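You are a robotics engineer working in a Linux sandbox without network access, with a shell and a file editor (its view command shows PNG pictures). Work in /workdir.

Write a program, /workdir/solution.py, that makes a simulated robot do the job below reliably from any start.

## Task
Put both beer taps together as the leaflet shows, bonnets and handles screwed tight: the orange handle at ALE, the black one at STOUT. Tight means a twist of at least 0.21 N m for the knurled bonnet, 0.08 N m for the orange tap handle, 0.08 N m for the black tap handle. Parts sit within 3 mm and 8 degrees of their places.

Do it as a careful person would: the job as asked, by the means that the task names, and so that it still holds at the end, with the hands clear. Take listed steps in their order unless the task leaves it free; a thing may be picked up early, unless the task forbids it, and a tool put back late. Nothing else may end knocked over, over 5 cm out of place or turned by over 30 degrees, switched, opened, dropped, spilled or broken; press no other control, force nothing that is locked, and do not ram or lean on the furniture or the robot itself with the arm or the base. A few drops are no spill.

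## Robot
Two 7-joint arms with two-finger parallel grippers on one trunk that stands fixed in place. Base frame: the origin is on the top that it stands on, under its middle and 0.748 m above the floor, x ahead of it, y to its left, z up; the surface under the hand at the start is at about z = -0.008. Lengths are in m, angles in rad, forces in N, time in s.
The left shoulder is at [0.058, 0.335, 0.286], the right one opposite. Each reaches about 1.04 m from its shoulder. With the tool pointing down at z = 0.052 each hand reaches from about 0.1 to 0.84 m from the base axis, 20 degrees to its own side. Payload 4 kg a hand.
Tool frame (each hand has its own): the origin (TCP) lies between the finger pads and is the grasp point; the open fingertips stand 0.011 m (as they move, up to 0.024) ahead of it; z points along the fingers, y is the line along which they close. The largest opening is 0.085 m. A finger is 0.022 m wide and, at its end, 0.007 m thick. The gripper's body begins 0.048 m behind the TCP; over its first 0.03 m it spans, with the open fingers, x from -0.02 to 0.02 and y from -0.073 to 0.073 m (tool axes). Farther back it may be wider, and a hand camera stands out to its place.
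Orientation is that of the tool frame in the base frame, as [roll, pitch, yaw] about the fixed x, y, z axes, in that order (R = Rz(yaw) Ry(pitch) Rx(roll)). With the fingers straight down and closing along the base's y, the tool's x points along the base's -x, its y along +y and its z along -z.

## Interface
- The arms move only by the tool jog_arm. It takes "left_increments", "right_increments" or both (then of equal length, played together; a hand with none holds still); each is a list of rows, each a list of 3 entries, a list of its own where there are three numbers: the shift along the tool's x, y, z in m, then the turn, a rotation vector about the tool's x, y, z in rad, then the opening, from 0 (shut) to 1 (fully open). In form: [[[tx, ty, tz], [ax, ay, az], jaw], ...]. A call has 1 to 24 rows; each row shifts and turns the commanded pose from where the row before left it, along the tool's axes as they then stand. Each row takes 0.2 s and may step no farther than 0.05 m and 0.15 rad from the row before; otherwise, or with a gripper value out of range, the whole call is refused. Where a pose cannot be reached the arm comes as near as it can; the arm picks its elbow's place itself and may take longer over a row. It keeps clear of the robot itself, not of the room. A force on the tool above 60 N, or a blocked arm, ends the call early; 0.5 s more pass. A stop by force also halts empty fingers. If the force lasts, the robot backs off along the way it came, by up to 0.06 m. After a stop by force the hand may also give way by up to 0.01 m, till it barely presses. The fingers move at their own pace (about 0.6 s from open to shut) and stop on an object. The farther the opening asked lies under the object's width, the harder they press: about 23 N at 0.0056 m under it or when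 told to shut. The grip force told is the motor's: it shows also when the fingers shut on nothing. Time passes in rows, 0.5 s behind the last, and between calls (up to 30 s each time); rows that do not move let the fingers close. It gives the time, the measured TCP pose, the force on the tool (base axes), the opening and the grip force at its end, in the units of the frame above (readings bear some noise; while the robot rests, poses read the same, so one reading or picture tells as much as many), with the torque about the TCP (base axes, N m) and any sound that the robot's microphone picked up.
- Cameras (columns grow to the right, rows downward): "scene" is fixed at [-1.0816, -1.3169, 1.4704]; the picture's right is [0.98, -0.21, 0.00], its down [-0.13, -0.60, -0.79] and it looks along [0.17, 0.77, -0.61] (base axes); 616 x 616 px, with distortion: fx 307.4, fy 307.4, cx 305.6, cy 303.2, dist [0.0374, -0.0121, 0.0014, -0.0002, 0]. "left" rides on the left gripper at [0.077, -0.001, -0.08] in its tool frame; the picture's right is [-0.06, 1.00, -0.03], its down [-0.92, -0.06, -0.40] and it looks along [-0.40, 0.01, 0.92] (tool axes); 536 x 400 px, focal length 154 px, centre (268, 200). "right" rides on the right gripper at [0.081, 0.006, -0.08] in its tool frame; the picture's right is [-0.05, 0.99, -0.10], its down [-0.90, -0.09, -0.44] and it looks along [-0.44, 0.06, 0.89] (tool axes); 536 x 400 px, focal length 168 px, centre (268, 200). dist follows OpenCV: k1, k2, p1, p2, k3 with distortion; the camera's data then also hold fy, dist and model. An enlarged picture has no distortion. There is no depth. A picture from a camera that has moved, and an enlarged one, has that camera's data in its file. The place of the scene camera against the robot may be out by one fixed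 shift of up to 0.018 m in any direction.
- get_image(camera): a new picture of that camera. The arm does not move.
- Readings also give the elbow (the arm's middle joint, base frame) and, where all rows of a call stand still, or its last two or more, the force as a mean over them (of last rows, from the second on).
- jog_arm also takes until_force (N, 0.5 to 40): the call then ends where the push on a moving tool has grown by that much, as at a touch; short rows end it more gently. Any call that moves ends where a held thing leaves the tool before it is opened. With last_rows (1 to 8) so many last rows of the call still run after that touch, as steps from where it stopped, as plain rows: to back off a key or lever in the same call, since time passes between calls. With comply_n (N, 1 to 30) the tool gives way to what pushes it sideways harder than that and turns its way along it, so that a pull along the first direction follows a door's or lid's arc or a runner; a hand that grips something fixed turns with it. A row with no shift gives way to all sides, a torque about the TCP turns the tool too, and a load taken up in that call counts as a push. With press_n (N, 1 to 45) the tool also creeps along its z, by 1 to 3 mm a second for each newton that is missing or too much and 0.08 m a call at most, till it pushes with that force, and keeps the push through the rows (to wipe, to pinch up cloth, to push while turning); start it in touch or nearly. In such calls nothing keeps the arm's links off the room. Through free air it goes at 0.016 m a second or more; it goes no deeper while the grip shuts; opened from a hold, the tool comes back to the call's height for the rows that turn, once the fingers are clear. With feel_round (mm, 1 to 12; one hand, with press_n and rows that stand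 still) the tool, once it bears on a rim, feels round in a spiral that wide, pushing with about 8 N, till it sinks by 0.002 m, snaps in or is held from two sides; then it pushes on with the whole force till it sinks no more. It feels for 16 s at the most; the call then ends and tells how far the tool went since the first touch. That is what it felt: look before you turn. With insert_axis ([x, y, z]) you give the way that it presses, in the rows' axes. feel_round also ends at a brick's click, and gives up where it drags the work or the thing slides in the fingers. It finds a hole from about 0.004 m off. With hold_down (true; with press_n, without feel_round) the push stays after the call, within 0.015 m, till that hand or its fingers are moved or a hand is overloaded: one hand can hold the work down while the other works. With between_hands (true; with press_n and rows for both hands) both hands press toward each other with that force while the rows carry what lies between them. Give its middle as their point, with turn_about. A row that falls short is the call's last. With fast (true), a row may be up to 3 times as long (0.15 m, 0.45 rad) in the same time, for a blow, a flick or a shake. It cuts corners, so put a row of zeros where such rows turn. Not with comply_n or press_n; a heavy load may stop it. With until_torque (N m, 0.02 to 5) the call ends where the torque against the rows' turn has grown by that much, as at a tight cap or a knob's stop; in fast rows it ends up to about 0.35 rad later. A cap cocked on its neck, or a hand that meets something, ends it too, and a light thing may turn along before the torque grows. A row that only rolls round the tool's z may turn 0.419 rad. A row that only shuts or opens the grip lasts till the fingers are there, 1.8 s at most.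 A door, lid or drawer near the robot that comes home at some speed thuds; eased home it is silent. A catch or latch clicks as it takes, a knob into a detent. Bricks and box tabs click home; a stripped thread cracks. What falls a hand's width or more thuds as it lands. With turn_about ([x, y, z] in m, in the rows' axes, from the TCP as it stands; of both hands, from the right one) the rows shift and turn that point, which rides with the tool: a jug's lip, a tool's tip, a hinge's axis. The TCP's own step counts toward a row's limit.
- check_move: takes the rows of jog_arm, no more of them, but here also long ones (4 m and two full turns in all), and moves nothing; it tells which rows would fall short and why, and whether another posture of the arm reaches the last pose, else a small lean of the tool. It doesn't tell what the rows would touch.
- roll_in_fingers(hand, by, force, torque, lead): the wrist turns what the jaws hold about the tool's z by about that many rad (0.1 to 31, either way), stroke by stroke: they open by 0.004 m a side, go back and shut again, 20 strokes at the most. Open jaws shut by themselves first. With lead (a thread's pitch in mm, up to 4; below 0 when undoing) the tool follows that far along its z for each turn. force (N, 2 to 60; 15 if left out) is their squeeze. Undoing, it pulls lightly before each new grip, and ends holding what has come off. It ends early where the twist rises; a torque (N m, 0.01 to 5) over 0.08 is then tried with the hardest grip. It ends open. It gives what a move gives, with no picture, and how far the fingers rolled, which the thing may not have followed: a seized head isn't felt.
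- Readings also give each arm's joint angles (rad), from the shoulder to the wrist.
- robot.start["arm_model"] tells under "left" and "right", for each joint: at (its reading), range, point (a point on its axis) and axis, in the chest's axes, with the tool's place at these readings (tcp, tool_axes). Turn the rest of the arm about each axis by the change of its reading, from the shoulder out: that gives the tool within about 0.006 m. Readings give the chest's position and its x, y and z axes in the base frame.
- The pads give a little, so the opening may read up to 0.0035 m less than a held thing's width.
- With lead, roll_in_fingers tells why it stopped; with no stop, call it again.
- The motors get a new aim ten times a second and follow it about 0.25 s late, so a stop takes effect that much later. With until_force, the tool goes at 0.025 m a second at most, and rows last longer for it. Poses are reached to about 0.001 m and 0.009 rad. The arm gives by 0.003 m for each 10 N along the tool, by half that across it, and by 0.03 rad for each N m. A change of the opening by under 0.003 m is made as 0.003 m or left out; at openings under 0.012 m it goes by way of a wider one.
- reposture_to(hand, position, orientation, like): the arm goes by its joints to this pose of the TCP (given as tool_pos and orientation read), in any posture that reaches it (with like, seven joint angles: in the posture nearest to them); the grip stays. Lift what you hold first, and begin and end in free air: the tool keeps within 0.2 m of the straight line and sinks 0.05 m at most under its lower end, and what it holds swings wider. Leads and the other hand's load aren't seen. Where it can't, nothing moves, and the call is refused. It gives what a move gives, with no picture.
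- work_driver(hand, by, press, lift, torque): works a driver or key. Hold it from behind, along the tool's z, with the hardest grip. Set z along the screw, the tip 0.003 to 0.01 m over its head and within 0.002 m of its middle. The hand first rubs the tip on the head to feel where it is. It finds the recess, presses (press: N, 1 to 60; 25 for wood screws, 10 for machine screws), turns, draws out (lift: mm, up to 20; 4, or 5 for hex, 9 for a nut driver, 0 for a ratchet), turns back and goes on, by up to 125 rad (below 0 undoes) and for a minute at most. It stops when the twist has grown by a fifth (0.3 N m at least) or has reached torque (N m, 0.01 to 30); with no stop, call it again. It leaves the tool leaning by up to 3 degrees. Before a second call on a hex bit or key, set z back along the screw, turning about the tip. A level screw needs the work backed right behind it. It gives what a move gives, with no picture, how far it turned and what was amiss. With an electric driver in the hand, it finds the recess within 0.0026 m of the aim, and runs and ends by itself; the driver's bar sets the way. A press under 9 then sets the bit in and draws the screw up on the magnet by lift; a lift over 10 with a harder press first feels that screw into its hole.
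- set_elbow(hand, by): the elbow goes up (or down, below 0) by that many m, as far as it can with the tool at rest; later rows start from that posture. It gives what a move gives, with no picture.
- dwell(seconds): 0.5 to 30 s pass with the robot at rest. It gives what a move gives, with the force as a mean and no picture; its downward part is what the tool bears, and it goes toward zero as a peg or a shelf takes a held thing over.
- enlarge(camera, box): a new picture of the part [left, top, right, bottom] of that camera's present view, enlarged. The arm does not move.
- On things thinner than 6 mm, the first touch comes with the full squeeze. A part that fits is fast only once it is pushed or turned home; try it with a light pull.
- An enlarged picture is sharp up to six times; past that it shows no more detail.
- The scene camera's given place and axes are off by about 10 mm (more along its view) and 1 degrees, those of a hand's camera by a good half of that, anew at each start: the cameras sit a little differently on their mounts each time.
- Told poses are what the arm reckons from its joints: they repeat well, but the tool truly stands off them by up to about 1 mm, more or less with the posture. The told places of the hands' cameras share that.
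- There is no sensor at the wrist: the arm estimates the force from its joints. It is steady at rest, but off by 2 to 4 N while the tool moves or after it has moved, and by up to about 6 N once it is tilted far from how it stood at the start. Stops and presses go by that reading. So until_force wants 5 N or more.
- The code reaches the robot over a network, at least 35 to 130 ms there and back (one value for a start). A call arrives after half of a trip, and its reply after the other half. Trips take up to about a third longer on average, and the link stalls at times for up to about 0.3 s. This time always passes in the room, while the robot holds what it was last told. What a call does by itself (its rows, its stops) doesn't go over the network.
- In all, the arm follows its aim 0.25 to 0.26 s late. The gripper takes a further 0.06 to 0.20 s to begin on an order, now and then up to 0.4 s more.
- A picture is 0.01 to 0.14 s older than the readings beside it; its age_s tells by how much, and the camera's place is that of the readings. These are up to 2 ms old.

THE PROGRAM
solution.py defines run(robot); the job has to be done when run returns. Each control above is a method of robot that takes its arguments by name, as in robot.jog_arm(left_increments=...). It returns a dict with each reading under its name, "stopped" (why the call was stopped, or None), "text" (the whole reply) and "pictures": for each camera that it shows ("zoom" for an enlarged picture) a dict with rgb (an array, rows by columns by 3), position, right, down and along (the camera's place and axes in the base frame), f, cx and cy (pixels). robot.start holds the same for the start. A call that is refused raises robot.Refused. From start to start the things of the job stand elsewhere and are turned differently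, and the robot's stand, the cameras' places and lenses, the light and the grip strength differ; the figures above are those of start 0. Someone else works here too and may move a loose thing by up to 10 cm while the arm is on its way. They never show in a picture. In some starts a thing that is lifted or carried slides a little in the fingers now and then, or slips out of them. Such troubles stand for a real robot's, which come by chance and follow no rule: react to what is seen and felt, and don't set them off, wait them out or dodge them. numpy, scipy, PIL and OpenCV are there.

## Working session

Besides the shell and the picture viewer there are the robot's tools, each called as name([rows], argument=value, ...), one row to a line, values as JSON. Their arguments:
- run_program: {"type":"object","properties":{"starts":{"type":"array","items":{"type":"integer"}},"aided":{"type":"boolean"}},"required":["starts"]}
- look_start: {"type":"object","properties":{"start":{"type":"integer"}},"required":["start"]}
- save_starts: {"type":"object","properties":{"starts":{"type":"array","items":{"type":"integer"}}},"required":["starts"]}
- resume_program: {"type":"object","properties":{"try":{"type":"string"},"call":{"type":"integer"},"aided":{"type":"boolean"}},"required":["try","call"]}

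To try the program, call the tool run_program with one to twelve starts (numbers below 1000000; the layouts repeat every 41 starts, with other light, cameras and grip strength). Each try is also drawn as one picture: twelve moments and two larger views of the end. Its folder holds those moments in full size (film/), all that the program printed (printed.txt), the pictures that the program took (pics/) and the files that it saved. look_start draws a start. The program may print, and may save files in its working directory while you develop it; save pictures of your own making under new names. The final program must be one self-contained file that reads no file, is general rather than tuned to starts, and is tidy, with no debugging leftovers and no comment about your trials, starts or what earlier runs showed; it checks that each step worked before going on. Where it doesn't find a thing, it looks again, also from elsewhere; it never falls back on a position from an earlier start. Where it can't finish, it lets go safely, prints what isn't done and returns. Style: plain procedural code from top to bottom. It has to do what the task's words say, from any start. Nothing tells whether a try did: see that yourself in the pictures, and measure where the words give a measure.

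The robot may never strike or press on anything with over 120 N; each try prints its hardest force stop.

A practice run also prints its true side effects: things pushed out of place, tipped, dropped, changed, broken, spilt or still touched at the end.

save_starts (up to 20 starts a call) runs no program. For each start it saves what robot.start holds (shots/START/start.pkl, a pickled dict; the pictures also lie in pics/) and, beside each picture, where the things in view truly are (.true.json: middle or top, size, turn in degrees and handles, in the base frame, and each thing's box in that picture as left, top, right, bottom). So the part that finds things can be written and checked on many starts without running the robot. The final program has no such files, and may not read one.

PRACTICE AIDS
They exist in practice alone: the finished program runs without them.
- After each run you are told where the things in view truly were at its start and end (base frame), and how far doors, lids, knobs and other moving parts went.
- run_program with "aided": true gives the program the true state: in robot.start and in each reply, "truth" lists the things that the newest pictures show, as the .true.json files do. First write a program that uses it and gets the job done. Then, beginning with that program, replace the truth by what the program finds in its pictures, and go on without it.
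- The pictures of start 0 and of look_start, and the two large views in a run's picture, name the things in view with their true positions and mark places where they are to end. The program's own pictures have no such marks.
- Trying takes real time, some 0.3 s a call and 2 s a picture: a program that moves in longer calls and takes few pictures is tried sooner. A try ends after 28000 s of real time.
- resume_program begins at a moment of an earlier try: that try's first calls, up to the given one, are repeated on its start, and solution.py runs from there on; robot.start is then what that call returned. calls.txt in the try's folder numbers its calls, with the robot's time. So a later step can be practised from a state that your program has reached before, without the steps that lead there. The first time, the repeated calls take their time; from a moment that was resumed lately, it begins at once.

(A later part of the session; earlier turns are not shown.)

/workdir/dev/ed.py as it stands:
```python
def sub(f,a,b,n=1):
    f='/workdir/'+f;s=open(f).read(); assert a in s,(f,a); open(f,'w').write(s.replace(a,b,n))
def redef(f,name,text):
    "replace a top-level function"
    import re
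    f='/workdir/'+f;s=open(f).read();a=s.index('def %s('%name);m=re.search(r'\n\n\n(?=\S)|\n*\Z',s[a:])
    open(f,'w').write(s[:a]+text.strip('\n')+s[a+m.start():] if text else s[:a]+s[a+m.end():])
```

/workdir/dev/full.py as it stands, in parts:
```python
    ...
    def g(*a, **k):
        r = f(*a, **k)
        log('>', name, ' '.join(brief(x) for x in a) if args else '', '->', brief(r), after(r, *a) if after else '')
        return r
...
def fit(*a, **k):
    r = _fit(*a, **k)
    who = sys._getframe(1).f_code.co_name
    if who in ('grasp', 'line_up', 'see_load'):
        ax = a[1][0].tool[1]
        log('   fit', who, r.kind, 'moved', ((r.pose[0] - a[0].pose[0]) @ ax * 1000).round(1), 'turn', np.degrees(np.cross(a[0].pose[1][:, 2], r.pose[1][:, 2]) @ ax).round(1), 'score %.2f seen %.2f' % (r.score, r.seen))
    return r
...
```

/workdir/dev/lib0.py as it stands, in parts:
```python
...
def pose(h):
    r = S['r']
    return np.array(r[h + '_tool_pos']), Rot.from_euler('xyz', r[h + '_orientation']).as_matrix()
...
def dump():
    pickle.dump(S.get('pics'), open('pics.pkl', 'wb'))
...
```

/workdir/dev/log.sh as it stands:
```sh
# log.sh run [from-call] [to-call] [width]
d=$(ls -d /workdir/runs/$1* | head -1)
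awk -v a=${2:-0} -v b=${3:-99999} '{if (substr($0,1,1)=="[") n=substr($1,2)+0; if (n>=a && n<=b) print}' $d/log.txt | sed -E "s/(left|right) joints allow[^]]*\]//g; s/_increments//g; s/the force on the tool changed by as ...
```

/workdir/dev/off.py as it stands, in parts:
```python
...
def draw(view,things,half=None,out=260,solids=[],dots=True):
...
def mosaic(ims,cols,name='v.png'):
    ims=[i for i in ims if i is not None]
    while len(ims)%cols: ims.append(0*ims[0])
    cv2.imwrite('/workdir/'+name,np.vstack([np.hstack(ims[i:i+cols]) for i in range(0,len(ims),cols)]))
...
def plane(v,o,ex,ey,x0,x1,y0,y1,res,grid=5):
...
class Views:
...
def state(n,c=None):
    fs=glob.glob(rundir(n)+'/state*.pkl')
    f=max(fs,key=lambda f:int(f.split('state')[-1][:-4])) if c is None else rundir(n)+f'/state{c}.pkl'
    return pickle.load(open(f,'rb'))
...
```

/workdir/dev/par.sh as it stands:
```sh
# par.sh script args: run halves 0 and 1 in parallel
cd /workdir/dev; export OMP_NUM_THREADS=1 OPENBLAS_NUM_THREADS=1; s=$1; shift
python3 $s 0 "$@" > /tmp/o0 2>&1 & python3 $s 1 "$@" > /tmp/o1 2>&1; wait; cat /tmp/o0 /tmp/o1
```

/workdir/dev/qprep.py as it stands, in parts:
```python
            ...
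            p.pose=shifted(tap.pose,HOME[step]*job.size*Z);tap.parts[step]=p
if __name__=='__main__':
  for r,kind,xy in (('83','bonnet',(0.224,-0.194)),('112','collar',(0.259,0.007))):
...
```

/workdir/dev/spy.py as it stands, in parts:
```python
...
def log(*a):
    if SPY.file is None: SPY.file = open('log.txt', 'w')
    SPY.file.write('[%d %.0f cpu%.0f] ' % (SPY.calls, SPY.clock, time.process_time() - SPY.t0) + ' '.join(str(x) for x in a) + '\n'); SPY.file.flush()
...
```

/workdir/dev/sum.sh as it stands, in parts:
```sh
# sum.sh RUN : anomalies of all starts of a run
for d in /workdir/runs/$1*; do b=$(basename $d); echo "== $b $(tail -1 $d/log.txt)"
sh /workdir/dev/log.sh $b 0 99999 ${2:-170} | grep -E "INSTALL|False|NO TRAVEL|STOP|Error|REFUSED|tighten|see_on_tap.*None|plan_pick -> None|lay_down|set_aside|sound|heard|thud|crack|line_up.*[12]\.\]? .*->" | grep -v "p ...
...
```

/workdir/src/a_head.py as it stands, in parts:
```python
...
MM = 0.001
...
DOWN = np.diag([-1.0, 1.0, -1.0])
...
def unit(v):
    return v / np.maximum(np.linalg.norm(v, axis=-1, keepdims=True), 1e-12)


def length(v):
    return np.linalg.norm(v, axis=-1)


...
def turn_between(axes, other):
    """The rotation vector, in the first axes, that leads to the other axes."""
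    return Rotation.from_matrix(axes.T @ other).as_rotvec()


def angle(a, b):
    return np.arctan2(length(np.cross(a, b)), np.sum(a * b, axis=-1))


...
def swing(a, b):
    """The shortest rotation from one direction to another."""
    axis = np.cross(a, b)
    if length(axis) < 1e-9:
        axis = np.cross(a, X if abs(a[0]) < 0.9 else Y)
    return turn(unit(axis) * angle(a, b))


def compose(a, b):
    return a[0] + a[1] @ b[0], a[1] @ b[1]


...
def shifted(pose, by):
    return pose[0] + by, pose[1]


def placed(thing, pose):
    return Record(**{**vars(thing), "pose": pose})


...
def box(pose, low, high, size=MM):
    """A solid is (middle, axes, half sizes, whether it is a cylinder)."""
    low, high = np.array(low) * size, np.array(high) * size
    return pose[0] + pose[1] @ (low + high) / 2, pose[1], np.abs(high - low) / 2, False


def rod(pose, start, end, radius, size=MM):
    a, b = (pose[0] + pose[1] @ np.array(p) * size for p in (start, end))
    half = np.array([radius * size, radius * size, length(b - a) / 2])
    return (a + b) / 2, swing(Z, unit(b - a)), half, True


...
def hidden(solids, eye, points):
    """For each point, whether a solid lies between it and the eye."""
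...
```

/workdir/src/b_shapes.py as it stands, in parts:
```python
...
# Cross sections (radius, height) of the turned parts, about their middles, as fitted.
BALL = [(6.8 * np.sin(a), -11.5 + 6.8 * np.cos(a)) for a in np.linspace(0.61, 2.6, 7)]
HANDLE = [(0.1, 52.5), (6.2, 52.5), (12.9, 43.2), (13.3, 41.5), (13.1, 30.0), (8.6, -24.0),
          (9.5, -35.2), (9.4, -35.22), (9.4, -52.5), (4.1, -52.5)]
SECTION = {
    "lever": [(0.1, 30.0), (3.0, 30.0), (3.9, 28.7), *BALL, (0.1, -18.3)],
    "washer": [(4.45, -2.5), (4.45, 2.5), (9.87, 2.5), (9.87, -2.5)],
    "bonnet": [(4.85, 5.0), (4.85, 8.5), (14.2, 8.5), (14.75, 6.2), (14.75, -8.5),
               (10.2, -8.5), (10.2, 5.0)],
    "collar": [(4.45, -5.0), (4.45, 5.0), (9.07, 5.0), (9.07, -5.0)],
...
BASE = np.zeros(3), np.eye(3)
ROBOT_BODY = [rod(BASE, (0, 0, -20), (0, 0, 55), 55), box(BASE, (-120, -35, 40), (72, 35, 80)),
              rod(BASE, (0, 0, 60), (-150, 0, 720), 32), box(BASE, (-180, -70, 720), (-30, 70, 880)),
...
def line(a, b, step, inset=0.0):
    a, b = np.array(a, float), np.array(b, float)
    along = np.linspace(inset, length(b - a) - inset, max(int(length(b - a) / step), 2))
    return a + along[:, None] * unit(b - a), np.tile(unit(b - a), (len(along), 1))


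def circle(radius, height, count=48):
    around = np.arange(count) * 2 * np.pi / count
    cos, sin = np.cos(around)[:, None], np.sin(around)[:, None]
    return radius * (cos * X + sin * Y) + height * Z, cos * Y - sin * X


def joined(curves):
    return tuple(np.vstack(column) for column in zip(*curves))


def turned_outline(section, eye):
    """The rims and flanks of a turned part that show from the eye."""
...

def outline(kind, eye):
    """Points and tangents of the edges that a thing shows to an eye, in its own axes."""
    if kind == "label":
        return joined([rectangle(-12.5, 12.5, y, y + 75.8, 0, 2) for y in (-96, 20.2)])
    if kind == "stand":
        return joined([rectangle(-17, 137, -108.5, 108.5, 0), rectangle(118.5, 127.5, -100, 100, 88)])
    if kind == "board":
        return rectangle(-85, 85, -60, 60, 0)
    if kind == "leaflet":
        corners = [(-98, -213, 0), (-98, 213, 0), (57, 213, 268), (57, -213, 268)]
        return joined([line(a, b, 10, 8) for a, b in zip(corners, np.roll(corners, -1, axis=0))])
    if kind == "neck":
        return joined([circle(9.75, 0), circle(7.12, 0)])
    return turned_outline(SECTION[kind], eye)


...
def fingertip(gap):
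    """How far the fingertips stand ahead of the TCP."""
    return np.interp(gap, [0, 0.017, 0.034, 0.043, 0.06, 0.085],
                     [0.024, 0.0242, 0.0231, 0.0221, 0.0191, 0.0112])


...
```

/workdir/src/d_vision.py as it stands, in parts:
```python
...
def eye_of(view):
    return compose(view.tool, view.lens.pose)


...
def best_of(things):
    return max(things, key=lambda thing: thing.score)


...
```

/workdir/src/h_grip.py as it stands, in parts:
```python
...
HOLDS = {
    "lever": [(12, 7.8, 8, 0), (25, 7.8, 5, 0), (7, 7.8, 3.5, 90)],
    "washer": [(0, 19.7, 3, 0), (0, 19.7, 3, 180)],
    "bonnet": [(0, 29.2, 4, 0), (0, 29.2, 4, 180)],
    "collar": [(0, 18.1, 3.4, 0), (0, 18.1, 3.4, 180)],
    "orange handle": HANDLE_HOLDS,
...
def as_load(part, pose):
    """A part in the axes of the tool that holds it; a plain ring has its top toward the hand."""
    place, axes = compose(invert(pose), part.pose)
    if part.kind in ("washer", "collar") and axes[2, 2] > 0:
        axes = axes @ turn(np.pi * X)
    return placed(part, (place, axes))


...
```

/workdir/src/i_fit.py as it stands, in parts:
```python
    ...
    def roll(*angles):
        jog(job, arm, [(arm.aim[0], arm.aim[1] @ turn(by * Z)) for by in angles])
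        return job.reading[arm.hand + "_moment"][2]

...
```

```bash
cd /workdir/dev && cat > q.py <<'E'
from off import *
import re
ims=[]
for s in (1,2,8,29,30,39):
    run='027_start%d'%s;V=Views(run);job=state(run);done=set()
    for l in open(V.d+'/log.txt'):
        m=re.match(r'\[(\d+) .*fit see_load (%s)'%sys.argv[1],l)
        if m and m.group(1) not in done:
            done.add(m.group(1));c=int(m.group(1));v=V.at(c);kind=m.group(2)
            if len(done)%2==int(sys.argv[2]) or len(done)>4: continue
            at,w,d,_=np.array(HOLDS[kind][0])*job.size
            p=Record(kind=kind,size=job.size,pose=compose(v.tool,((fingertip(w)-d+at)*Z,DOWN)))
            f=fit(p,[v],0.002,[.001,.001,.0006,.01,.02,.01,.004],axes=v.tool[1])
            im=draw(v,[f],out=300)
            cv2.putText(im,'%d/%d %.2f %s'%(s,c,f.score,((f.pose[0]-p.pose[0])@v.tool[1]*1000).round(1)),(3,12),0,.45,(0,255,255));ims.append(im)
mosaic(ims,4)
E
python3 q.py lever 1; cp ../v.png ../v2.png; python3 q.py washer 1
```

```text
(no output)
```

View /workdir/v2.png

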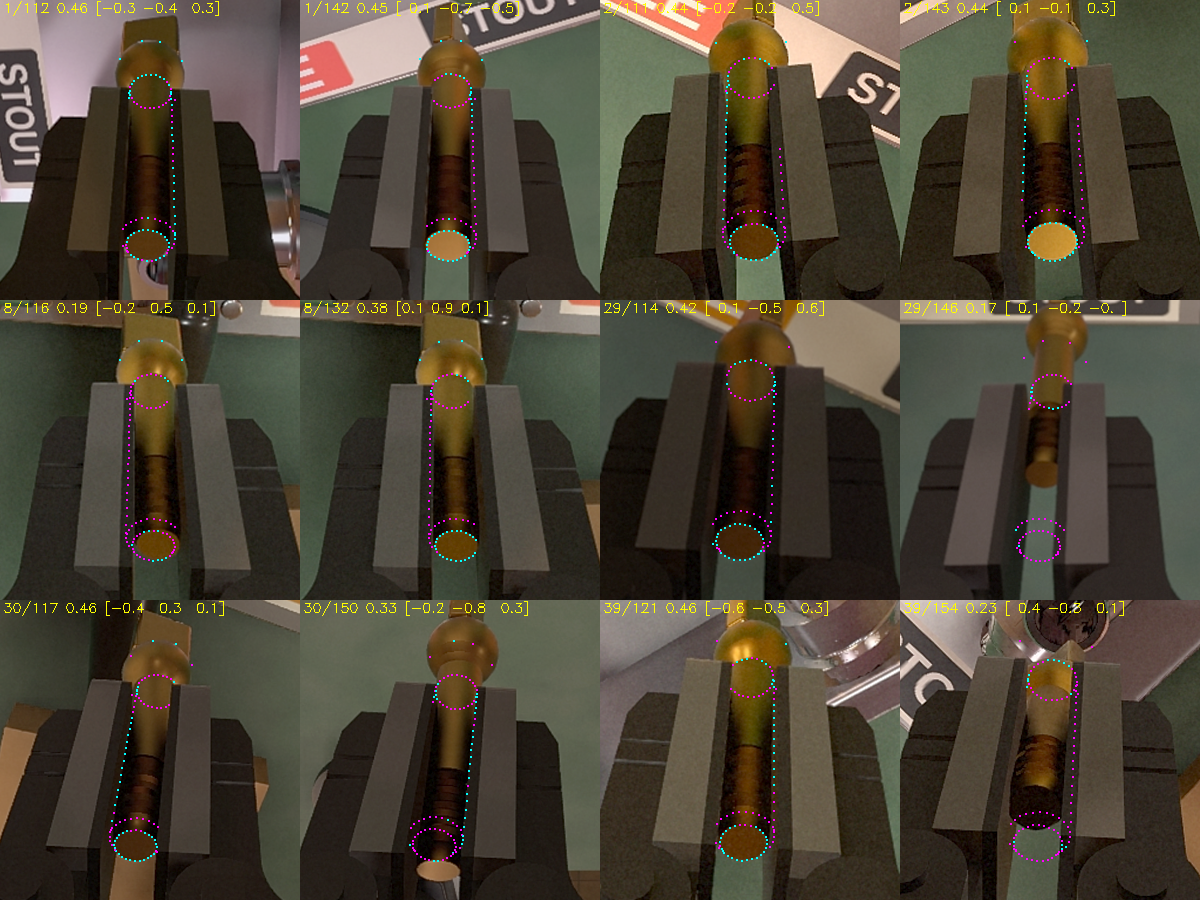

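View /workdir/v.png

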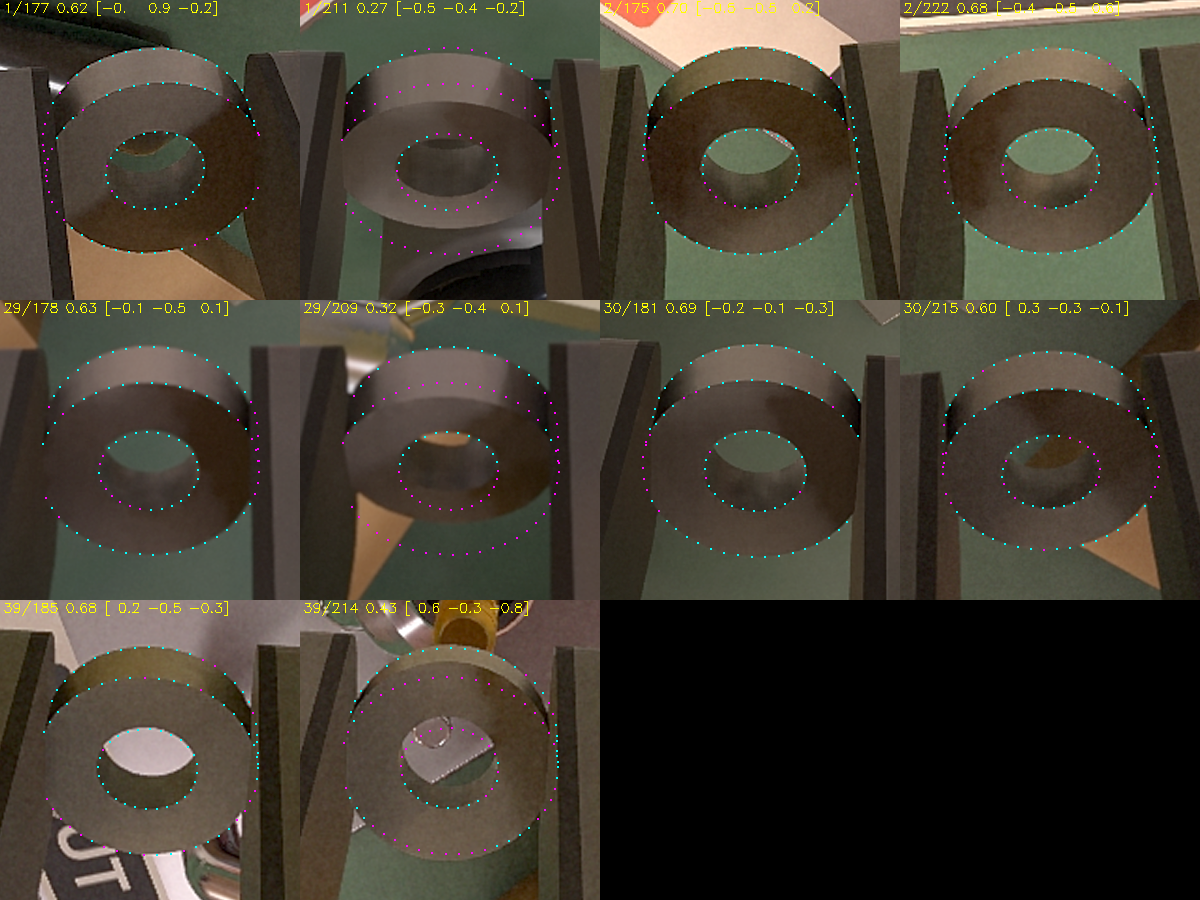

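```bash
cd /workdir/dev && cat > qload.py <<'E'
from off import *
import re
def nums(s): return np.array([float(x) for x in s.replace(',',' ').split()])
def cases(run):
    "(view, prior part in base frame, first?) for each see_load"
    V=Views(run);job=state(run);last=None;out=[];prev=None
    for l in open(V.d+'/log.txt'):
        m=re.search(r'plan_pick  -> \w+ <(.*?) p \[(.*?)\] z \[(.*?)\] yaw (\S+)',l)
        if m:
            z=unit(nums(m.group(3)));a=np.radians(float(m.group(4)));x=np.array([np.cos(a),np.sin(a),0]);x=unit(x-z*(x@z))
            part=Record(kind=m.group(1),size=job.size,pose=(nums(m.group(2))*MM,np.column_stack([x,np.cross(z,x),z])));fresh=True
        m=re.match(r'\[(\d+) .*fit grasp .* moved \[(.*?)\]',l)
        if m: ax=V.V[V.calls.index(int(m.group(1)))]['tool'][1];moved=ax@nums(m.group(2))*MM
        m=re.search(r' p \[(.*?)\] F',l)
        if m: p=nums(m.group(1))
        if 'grasp  -> True' in l:
            if fresh:
                load=as_load(placed(part,shifted(part.pose,moved)),(p,ax));pl,axes=load.pose
                load.pose=pl*[1,0,1],swing(axes[:,2],unit(axes[:,2]*[1,0,1]))@axes
            else:
                at,w,d,_=np.array(HOLDS[part.kind][0])*job.size;load=placed(part,((fingertip(w)-d+at)*Z,DOWN))
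            fresh=False;n=0
        m=re.match(r'\[(\d+) .*fit see_load',l)
        if m and m.group(1)!=last:
            last=m.group(1);v=V.at(int(last));n+=1
            if n<3: out.append((v,placed(load,compose(v.tool,load.pose)),n))
    return out
if __name__=='__main__':
    C=[(r[4:].replace('start',''),)+c for r in ['024_start0']+['027_start%d'%s for s in (1,2,8,29,30,39)] for c in cases(r)]
    for c in C: del c[1].image
    pickle.dump(C,open('loads.pkl','wb'));print(len(C))
E
python3 qload.py; cat > q.py <<'E'
from off import *
C=pickle.load(open('loads.pkl','rb'))
ims=[]
for r,v,p,n in C:
    if p.kind=='lever' and n==1:
        e=eye_of(v)[0];a=p.pose[1];side=np.sign((e-p.pose[0])@a[:,1])
        if abs(unit(e-p.pose[0])@a[:,1])>0.45 and len(ims)<5:
            ims.append(plane(v,p.pose[0]+side*a[:,1]*2*p.size,a[:,0]*p.size/MM,a[:,2]*p.size/MM,-12,12,-38,36,0.1,2))
mosaic(ims,len(ims))
E
python3 q.py
```

```text
141
```

View /workdir/v.png

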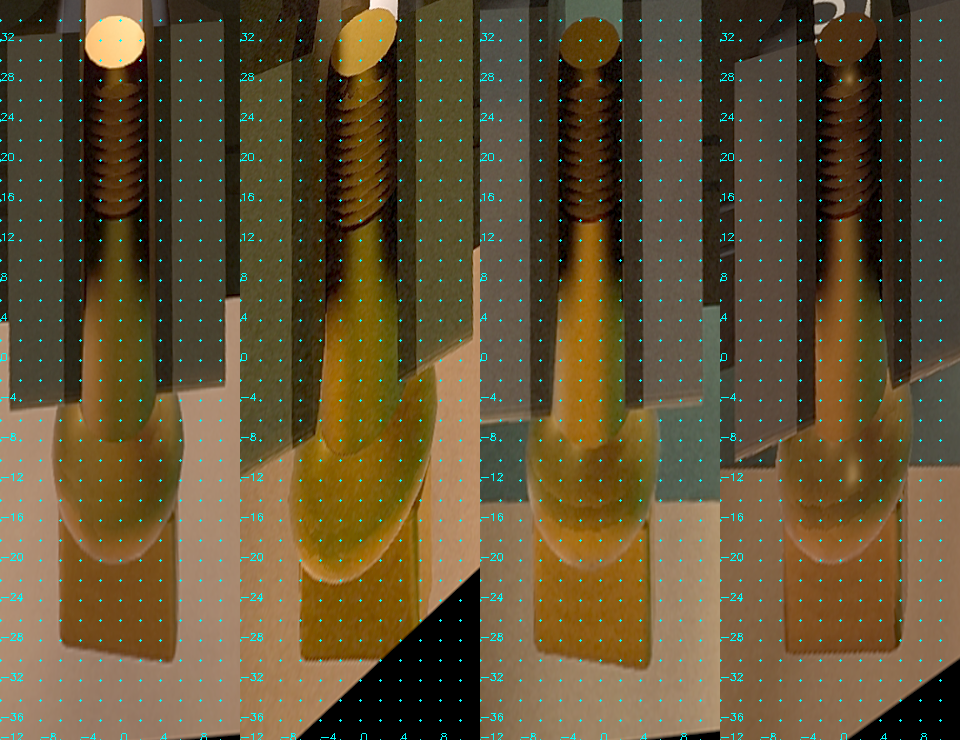

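```bash
cd /workdir && python3 - <<'E'
import sys; sys.path.insert(0,'/workdir/dev')
from ed import *
sub('src/b_shapes.py','''BALL = [(6.8 * np.sin(a), -11.5 + 6.8 * np.cos(a)) for a in np.linspace(0.61, 2.6, 7)]
''','')
sub('src/b_shapes.py','''[(0.1, 30.0), (3.0, 30.0), (3.9, 28.7), *BALL, (0.1, -18.3)]''','''[(0.1, 30.0), (3.9, 30.0), (3.9, -6.0), (6.8, -11.5), (0.1, -18.3)]''')
sub('src/b_shapes.py','''def outline(kind, eye):''','''def lever_outline(eye):
    """What shows of a lever's top face, stem, ball and flat tang."""
    middle, side = -11.5 * Z, 3.9 * unit(np.cross(Z, eye))
    rim, tangents = (part @ swing(Z, unit(eye - middle)).T for part in circle(6.8, 0, 32))
    tang = np.array([(5.8, 2, -30), (-5.8, 2, -30), (-5.8, -2, -30), (5.8, -2, -30)])
    points, tangents = joined([
        circle(3, 30, 28), (middle + rim, tangents),
        *(line(way * side - 5 * Z, way * side + 28 * Z, 1.6 / max(np.sin(angle(eye, Z)), 0.1)) for way in (1, -1)),
        *(line(a, b, 1.1, 0.7) for a, b in zip(tang, np.roll(tang, 1, axis=0))),
        *(line(a, a + 9 * Z, 1.6, 0.7) for a in tang)])
    sight = unit(points - eye)
    behind_ball = (length(np.cross(sight, middle - eye)) < 6.6) & (length(points - eye) > length(middle - eye))
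    shows = ~behind_ball & ~hidden(LEVER_CORE, eye, points)
    return points[shows], tangents[shows]


def outline(kind, eye):''')
sub('src/b_shapes.py','''    return turned_outline(SECTION[kind], eye)''','''    return lever_outline(eye) if kind == "lever" else turned_outline(SECTION[kind], eye)''')
sub('src/b_shapes.py','''ROBOT_BODY = [''','''LEVER_CORE = [rod(BASE, (0, 0, -8), (0, 0, 28.8), 3.7, 1), box(BASE, (-5.6, -1.8, -29.8), (5.6, 1.8, -12), 1)]
ROBOT_BODY = [''')
E
cd dev && cat > q.py <<'E'
from off import *
C=pickle.load(open('loads.pkl','rb'))
half=int(sys.argv[1]);shrink=(0,0.8e-3)[half]
ims=[];R={}
for r,v,p,n in C:
    z=v.f/length(eye_of(v)[0]-p.pose[0])*MM
    v.image=cv2.GaussianBlur(np.sqrt(v.rgb.astype(np.float32)+8),(0,0),0.7)
    v.blockers=[(m,a,h+[0,shrink,0],q) for m,a,h,q in v.blockers[:2]]+v.blockers[2:]
    ax=v.tool[1]
    F=[fit(placed(p,shifted(p.pose,ax@d*MM)),[v],reach,[.001,.001,.0006,.01,.05,.05,.004],axes=ax) for d,reach in (([0,0,0],.002),([0,0,0],.004),([0,.8,0],.002),([0,-.8,0],.002),([1.5,0,0],.002),([-1.5,0,0],.002))]
    f=best_of(F);R.setdefault((p.kind[-6:],n),[]).append([g.score for g in F[:2]]+[f.score])
    if f.score>F[0].score+.04 or f.score<0.5:
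        print(r,v.call,p.kind,'zoom %.1f'%z,np.round([g.score for g in F],2),((f.pose[0]-p.pose[0])@ax*1000).round(1),np.degrees(turn_between(p.pose[1],f.pose[1])@p.pose[1].T@ax).round(0))
        im=draw(v,[f],out=300);cv2.putText(im,'%s/%d %.2f'%(r,v.call,f.score),(3,12),0,.45,(0,255,255));ims.append(im)
for k,x in R.items(): print(k,np.mean(x,0).round(2),np.min(x,0).round(2))
if half: mosaic(ims[:16],4)
E
sh par.sh q.py
```

```text
30 429 orange handle zoom 4.0 [0.29 0.52 0.28 0.25 0.25 0.51] [-1.2 -0.3 -0.3] [-0.  2.  0.]
39 154 lever zoom 5.5 [0.44 0.45 0.44 0.44 0.45 0.45] [ 0.4 -0.5 -0.2] [-0. -0. -0.]
39 490 orange handle zoom 4.2 [0.29 0.31 0.3  0.28 0.29 0.5 ] [-2.6 -0.5  0.1] [-0.  2. -0.]
39 590 black handle zoom 3.4 [0.53 0.59 0.49 0.54 0.59 0.48] [ 0.5 -0.3  1. ] [-1.  0.  0.]
('lever', 1) [0.67 0.67 0.68] [0.57 0.58 0.59]
('lever', 2) [0.61 0.61 0.62] [0.44 0.45 0.45]
('washer', 1) [0.67 0.67 0.67] [0.59 0.59 0.59]
('washer', 2) [0.67 0.67 0.67] [0.61 0.6  0.62]
('bonnet', 1) [0.68 0.68 0.68] [0.64 0.64 0.64]
('bonnet', 2) [0.64 0.64 0.64] [0.58 0.58 0.58]
('collar', 1) [0.72 0.72 0.72] [0.68 0.68 0.68]
('collar', 2) [0.7 0.7 0.7] [0.62 0.62 0.62]
('handle', 1) [0.58 0.58 0.59] [0.5 0.5 0.5]
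('handle', 2) [0.54 0.55 0.57] [0.29 0.31 0.5 ]
30 429 orange handle zoom 4.0 [0.27 0.52 0.25 0.24 0.25 0.52] [-1.2 -0.2 -0.2] [-0.  2.  0.]
39 490 orange handle zoom 4.2 [0.27 0.29 0.27 0.27 0.29 0.52] [-2.6 -0.5  0.3] [-0.  2.  0.]
39 590 black handle zoom 3.4 [0.54 0.6  0.5  0.55 0.59 0.49] [ 0.5 -0.3  1.1] [-0.  0.  0.]
('lever', 1) [0.7 0.7 0.7] [0.57 0.58 0.59]
('lever', 2) [0.64 0.64 0.65] [0.5  0.49 0.51]
('washer', 1) [0.69 0.69 0.69] [0.61 0.61 0.62]
('washer', 2) [0.69 0.69 0.69] [0.63 0.63 0.63]
('bonnet', 1) [0.68 0.68 0.68] [0.64 0.63 0.64]
('bonnet', 2) [0.63 0.63 0.64] [0.57 0.57 0.57]
('collar', 1) [0.75 0.75 0.76] [0.71 0.71 0.71]
('collar', 2) [0.73 0.73 0.73] [0.63 0.63 0.63]
('handle', 1) [0.58 0.59 0.59] [0.5 0.5 0.5]
('handle', 2) [0.54 0.55 0.58] [0.27 0.29 0.51]
```

View /workdir/v.png

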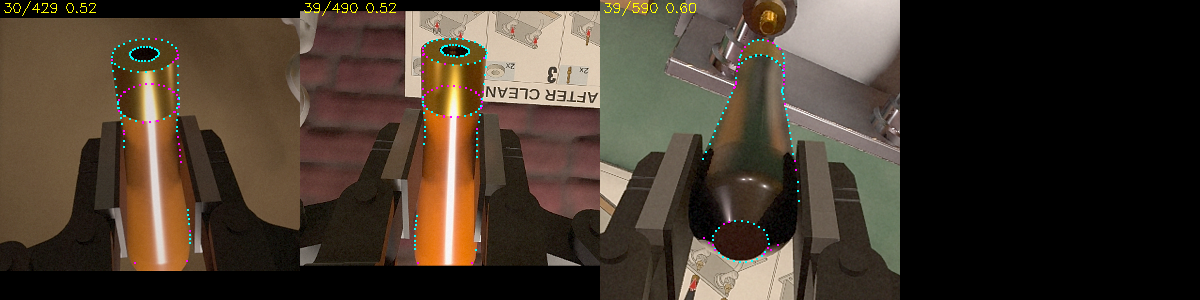

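```bash
cd /workdir && sh dev/log.sh 027_start29 440 700 190 | grep -v "^ \(board\|washer\|lever\|bonnet\)\| \. \|fit see_load" ; sh dev/log.sh 027_start39 318 345 230 | grep -v "fit \|{right: [12]}"
```

```text
[440 852] > tighten right -> True [0.23, 0.19, 0.13, 0.07, 0.1, 0.33, 0.23, 0.13, 0.08, 0.02, 0.18, 0.2, 0.21] grip 20
[448 860] > see_on_tap right STOUT bonnet -> <bonnet p [294.6 -64.1 80. ] z [-0.003 -0.007 1. ] score 0.60 seen 1.8> rise 0.1 off [-0.2 0.4]
[448 860] CHECKPOINT 448 INSTALL ALE collar
[448 860] > plan_pick -> right <collar p [ 290.7 -357.4 -2.5] z [0.04 0.023 0.999] score 0.71 seen 3.2> <grip p [ 291. -357. 23.] z [-0.3 -0.02 -0.95] gap 31 cost 4.23> 
[448 860] > plan_pick -> right <collar p [ 290.7 -357.4 -2.5] z [0.04 0.023 0.999] score 0.71 seen 3.2> <grip p [ 291. -357. 23.] z [-0.3 -0.02 -0.95] gap 31 cost 4.23> 
[454 871] > inspect right <collar p [ 290.6 -357.9 -0.4] z [-0. 0. 1.] score 0.71 seen 3.2> -> True 
[454 871] > plan_pick -> right <collar p [ 290.6 -357.9 -0.4] z [-0. 0. 1.] score 0.71 seen 3.2> <grip p [ 290. -358. 23.] z [-0.26 0. -0.97] gap 31 cost 2.93> 
[458 878] fit grasp collar moved [ 0.2 0.2 -0. ] turn [-0. 0.3 0. ] score 0.78 seen 1.00
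[463 885] > grasp -> True 
[465 888] > pick -> True 
[468 893] fit line_up lever moved [-0.3 -0.2 0.1] turn [ 0.1 0.1 -0. ] score 0.60 seen 0.56
[472 898] > line_up right ALE [0. 0. 0.] -> True (<collar p [ 6. 0.1 22.2] z [-0.26 -0.001 -0.966] score 0.78 seen 1.0>, rise 26.2)
[475 903] > put_on right ALE -> True 
[481 908] > see_on_tap right ALE collar -> <collar p [295.6 43.5 91. ] z [-0.004 0.009 1. ] score 0.77 seen 1.7> rise -1.4 off [ 0.3 -0.5]
[481 908] CHECKPOINT 481 INSTALL STOUT collar
[521 937] > find_parts [6] -> None 
 orange handle p [ 348.9 -231.4 21.6] z [0.721 0.692 0.033] score 0.53 seen 3.6
 black handle p [356. 216.4 22.8] z [ 0.89 -0.419 -0.181] score 0.53 seen 4.2
 collar p [295.6 43.5 91. ] z [-0.004 0.009 1. ] score 0.77 seen 1.7
[521 937] > plan_pick -> right <orange handle p [ 348.9 -231.4 21.6] z [0.721 0.692 0.033] score 0.53 seen 3.6> <grip p [ 348. -232. 39.] z [ 0.02 0.02 -1. ] gap 35 cost 1.04> 
[531 982] > inspect right <orange handle p [ 349.5 -231.9 24. ] z [0.724 0.689 0.04 ] score 0.53 seen 3.6> -> True 
[531 982] > plan_pick -> right <orange handle p [ 349.5 -231.9 24. ] z [0.724 0.689 0.04 ] score 0.53 seen 3.6> <grip p [ 349. -232. 41.] z [ 0.03 0.03 -1. ] gap 35 cost 1.06> 
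[534 986] fit grasp orange handle moved [ 0.4 -0.2 0. ] turn [-0. 0.1 0.2] score 0.65 seen 1.00
[539 994] > grasp -> True 
[541 996] > pick -> True 
[546 1008] > lay_down right -> None 
[564 1017] > find_parts [3] -> None 
 collar p [295.6 43.5 91. ] z [-0.004 0.009 1. ] score 0.77 seen 1.7
 orange handle p [147.3 160.5 6.4] z [-0.209 0.977 0.047] score 0.66 seen 5.1
 black handle p [355.9 213.6 22.1] z [ 0.881 -0.461 -0.111] score 0.34 seen 2.0
[564 1017] > tidy_up right -> None 
[582 1047] > find_parts [3] -> None 
 collar p [295.6 43.5 91. ] z [-0.004 0.009 1. ] score 0.77 seen 1.7
 orange handle p [147.3 160.5 6.4] z [-0.209 0.977 0.047] score 0.66 seen 5.1
 black handle p [355.9 213.6 22.1] z [ 0.881 -0.461 -0.111] score 0.34 seen 2.0
[582 1047] > set_aside [1] -> None 
[582 1047] > plan_pick -> left <black handle p [355.9 213.6 22.1] z [ 0.881 -0.461 -0.111] score 0.34 seen 2.0> <grip p [348. 218. 41.] z [-0.1 0.05 -0.99] gap 33 cost 0.52> 
[592 1076] > inspect left <black handle p [354.4 212.6 22.8] z [ 0.891 -0.415 -0.186] score 0.34 seen 2.0> -> True 
[592 1076] > plan_pick -> left <black handle p [354.4 212.6 22.8] z [ 0.891 -0.415 -0.186] score 0.34 seen 2.0> <grip p [347. 216. 42.] z [-0.17 0.08 -0.98] gap 33 cost 0.68> 
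[595 1080] fit grasp black handle moved [ 0.3 -0.2 0. ] turn [ 0. -0.4 -0.1] score 0.57 seen 1.00
[600 1088] > grasp -> True 
[602 1090] > pick -> True 
[607 1102] > lay_down left -> None 
[625 1111] > find_parts [3] -> None 
 collar p [295.6 43.5 91. ] z [-0.004 0.009 1. ] score 0.77 seen 1.7
 orange handle p [147.3 160.5 6.4] z [-0.209 0.977 0.047] score 0.66 seen 5.1
 black handle p [ 148.5 -181.5 4.2] z [ 0.172 -0.984 0.043] score 0.61 seen 4.9
 collar p [160.2 117.7 14.8] z [ 0.975 0.223 -0.021] score 0.60 seen 1.0
[625 1111] > tidy_up left -> None 
[643 1131] > find_parts [3] -> None 
 collar p [295.6 43.5 91. ] z [-0.004 0.009 1. ] score 0.77 seen 1.7
 orange handle p [147.3 160.5 6.4] z [-0.209 0.977 0.047] score 0.66 seen 5.1
 black handle p [ 148.5 -181.5 4.2] z [ 0.172 -0.984 0.043] score 0.61 seen 4.9
 collar p [160.2 117.7 14.8] z [ 0.975 0.223 -0.021] score 0.60 seen 1.0
[643 1131] > set_aside [1] -> None 
[643 1131] > plan_pick -> left <collar p [160.2 117.7 14.8] z [ 0.975 0.223 -0.021] score 0.60 seen 1.0> <grip p [172. 115. 35.] z [-0.74 0.02 -0.67] gap 31 cost 6.92> 
[643 1131] > plan_pick -> left <collar p [160.2 117.7 14.8] z [ 0.975 0.223 -0.021] score 0.60 seen 1.0> <grip p [172. 115. 35.] z [-0.74 0.02 -0.67] gap 31 cost 6.92> 
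[667 1159] > find_parts [3] -> None 
 collar p [295.6 43.5 91. ] z [-0.004 0.009 1. ] score 0.77 seen 1.7
 orange handle p [147.3 160.5 6.4] z [-0.209 0.977 0.047] score 0.66 seen 5.1
 black handle p [ 148.5 -181.5 4.2] z [ 0.172 -0.984 0.043] score 0.61 seen 4.9
 collar p [390.6 197.8 -2.6] z [0.007 0.006 1. ] score 0.72 seen 1.7
[667 1159] > inspect left <collar p [160.2 117.7 14.8] z [ 0.975 0.223 -0.021] score 0.60 seen 1.0> -> False 
[667 1159] > plan_pick -> left <collar p [390.6 197.8 -2.6] z [0.007 0.006 1. ] score 0.72 seen 1.7> <grip p [391. 198. 21.] z [-0.01 -0.01 -1. ] gap 31 cost 1.46> 
[667 1159] > plan_pick -> left <collar p [390.6 197.8 -2.6] z [0.007 0.006 1. ] score 0.72 seen 1.7> <grip p [391. 198. 21.] z [-0.01 -0.01 -1. ] gap 31 cost 1.46> 
[673 1170] > inspect left <collar p [389.3 196.8 -0.6] z [-0. 0. 1.] score 0.72 seen 1.7> -> True 
[673 1170] > plan_pick -> left <collar p [389.3 196.8 -0.6] z [-0. 0. 1.] score 0.72 seen 1.7> <grip p [389. 197. 20.] z [ 0. -0. -1.] gap 31 cost 0.07> 
[676 1173] fit grasp collar moved [ 0.3 -0.1 0. ] turn [ 0.5 0.7 -0. ] score 0.73 seen 1.00
[678 1178] > grasp -> True 
[680 1180] > pick -> True 
[683 1183] fit line_up lever moved [ 0.7 -0.5 0. ] turn [-0.2 0. -0. ] score 0.54 seen 0.66
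[687 1188] > line_up left STOUT [0. 0. 0.] -> True (<collar p [-1. -0.7 22.2] z [ 0.008 -0.005 -1. ] score 0.73 seen 1.0>, rise 25.0)
[690 1194] > put_on left STOUT -> True 
[696 1199] > see_on_tap left STOUT collar -> <collar p [293.5 -62.8 90.2] z [ 0.002 -0.005 1. ] score 0.74 seen 1.4> rise -2.2 off [-1.2 1.6]
[696 1199] CHECKPOINT 696 INSTALL ALE orange handle
[696 1199] > plan_pick -> right <orange handle p [147.3 160.5 6.4] z [-0.209 0.977 0.047] score 0.66 seen 5.1> <grip p [150. 149. 23.] z [-0.01 0.05 -1. ] gap 33 cost 0.40> 
[696 1199] > plan_pick -> right <orange handle p [147.3 160.5 6.4] z [-0.209 0.977 0.047] score 0.66 seen 5.1> <grip p [150. 149. 23.] z [-0.01 0.05 -1. ] gap 33 cost 0.40> 
[319 419] > line_up right ALE [0. 0. 0.] -> True (<bonnet p [-0.4 -0.1 20. ] z [-0.002 0. -1. ] score 0.68 seen 1.0>, rise 43.4)
[320 424] . {right: 24, until_force: 6} p [0.5598, 0.0337, 0.1034] F [-0.3, 0.0, 0.0] M [-0.04, -0.31, 0.17] gap 0.0291 37.4 | stopped in row 24 (right hand): TOUCH
[321 427] . {right: 23, press_n: 4, until_torque: 0.25} p [0.5598, 0.0337, 0.1032] F [-0.5, 1.2, 0.5] M [-0.3, -0.23, 0.34] gap 0.0291 37.9 | stopped in row 5 (right hand): the torque grew by the amount asked
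[321 427] > STOP twist start_thread stopped in row 5 (right hand): the torque grew by the amount asked
[323 430] . {right: 6} p [0.5603, 0.0337, 0.1639] F [-1.3, 1.5, 0.1] M [-0.43, -0.22, -0.04] gap 0.0408 0.1 | 
[323 430] > put_on right ALE -> True 
[325 432] . {right: 7} p [0.5276, -0.0486, 0.1851] F [-0.9, -1.1, 0.5] M [0.05, -0.12, 0.27] gap 0.0408 0.0 | 
[328 436] . {right: 16} p [0.6526, 0.0191, 0.1852] F [0.4, -1.0, 0.6] M [0.01, -0.13, 0.35] gap 0.0408 0.0 | 
[329 436] > see_on_tap right ALE bonnet -> <bonnet p [559.8 33.3 83.5] z [0.002 0.005 1. ] score 0.64 seen 1.8> rise 2.7 off [-0. -0.1]
[331 441] . {right: 20} p [0.5603, 0.033, 0.1582] F [-1.7, 0.3, 0.2] M [-0.26, -0.41, 0.3] gap 0.0408 0.0 | 
[333 445] . {right: 8, until_force: 8} p [0.5598, 0.0336, 0.1025] F [-1.7, -0.6, 0.6] M [0.09, -0.34, 0.24] gap 0.0408 0.0 | 
[335 447] > grasp -> True 
[336 449] . {right: 23, press_n: 4, until_torque: 0.25} p [0.56, 0.0336, 0.1028] F [-0.7, 0.5, 1.4] M [-0.11, -0.18, 0.42] gap 0.0291 37.8 | stopped in row 5 (right hand): the torque grew by the amount asked
[336 449] > STOP twist start_thread stopped in row 5 (right hand): the torque grew by the amount asked
[337 485] . roll_in_fingers {hand: right, by: 10, force: 20, torque: 0.26, lead: 1.5} p [0.5592, 0.0343, 0.1] F [-3.1, 2.4, 0.8] M [-0.53, -0.6, 0.21] gap 0.044 0.0 | fingers rolled: 10.001 strokes: 4
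[337 485] > roll_part right 10 0.26 -> None 10.001
[338 526] . roll_in_fingers {hand: right, by: 10, force: 20, torque: 0.26, lead: 1.5} p [0.5595, 0.0347, 0.0991] F [-1.5, 0.3, 1.1] M [-0.14, -0.37, 0.23] gap 0.0432 0.1 | fingers rolled: 7.086 strokes: 4 stopped: the twist at the
[338 526] > roll_part right 10 0.26 -> the twist at the wrist rose to the torque asked for 7.086
[339 528] . {right: 6} p [0.56, 0.0342, 0.0993] F [-1.5, 0.3, 0.1] M [-0.15, -0.4, 0.23] gap 0.0432 0.0 | 
[343 534] > tighten right -> True [0.39, 0.43] grip 38
[345 537] . {right: 6} p [0.5595, 0.0355, 0.1594] F [-1.5, 0.2, 0.5] M [-0.16, -0.46, 0.02] gap 0.0476 0.0 | 
```

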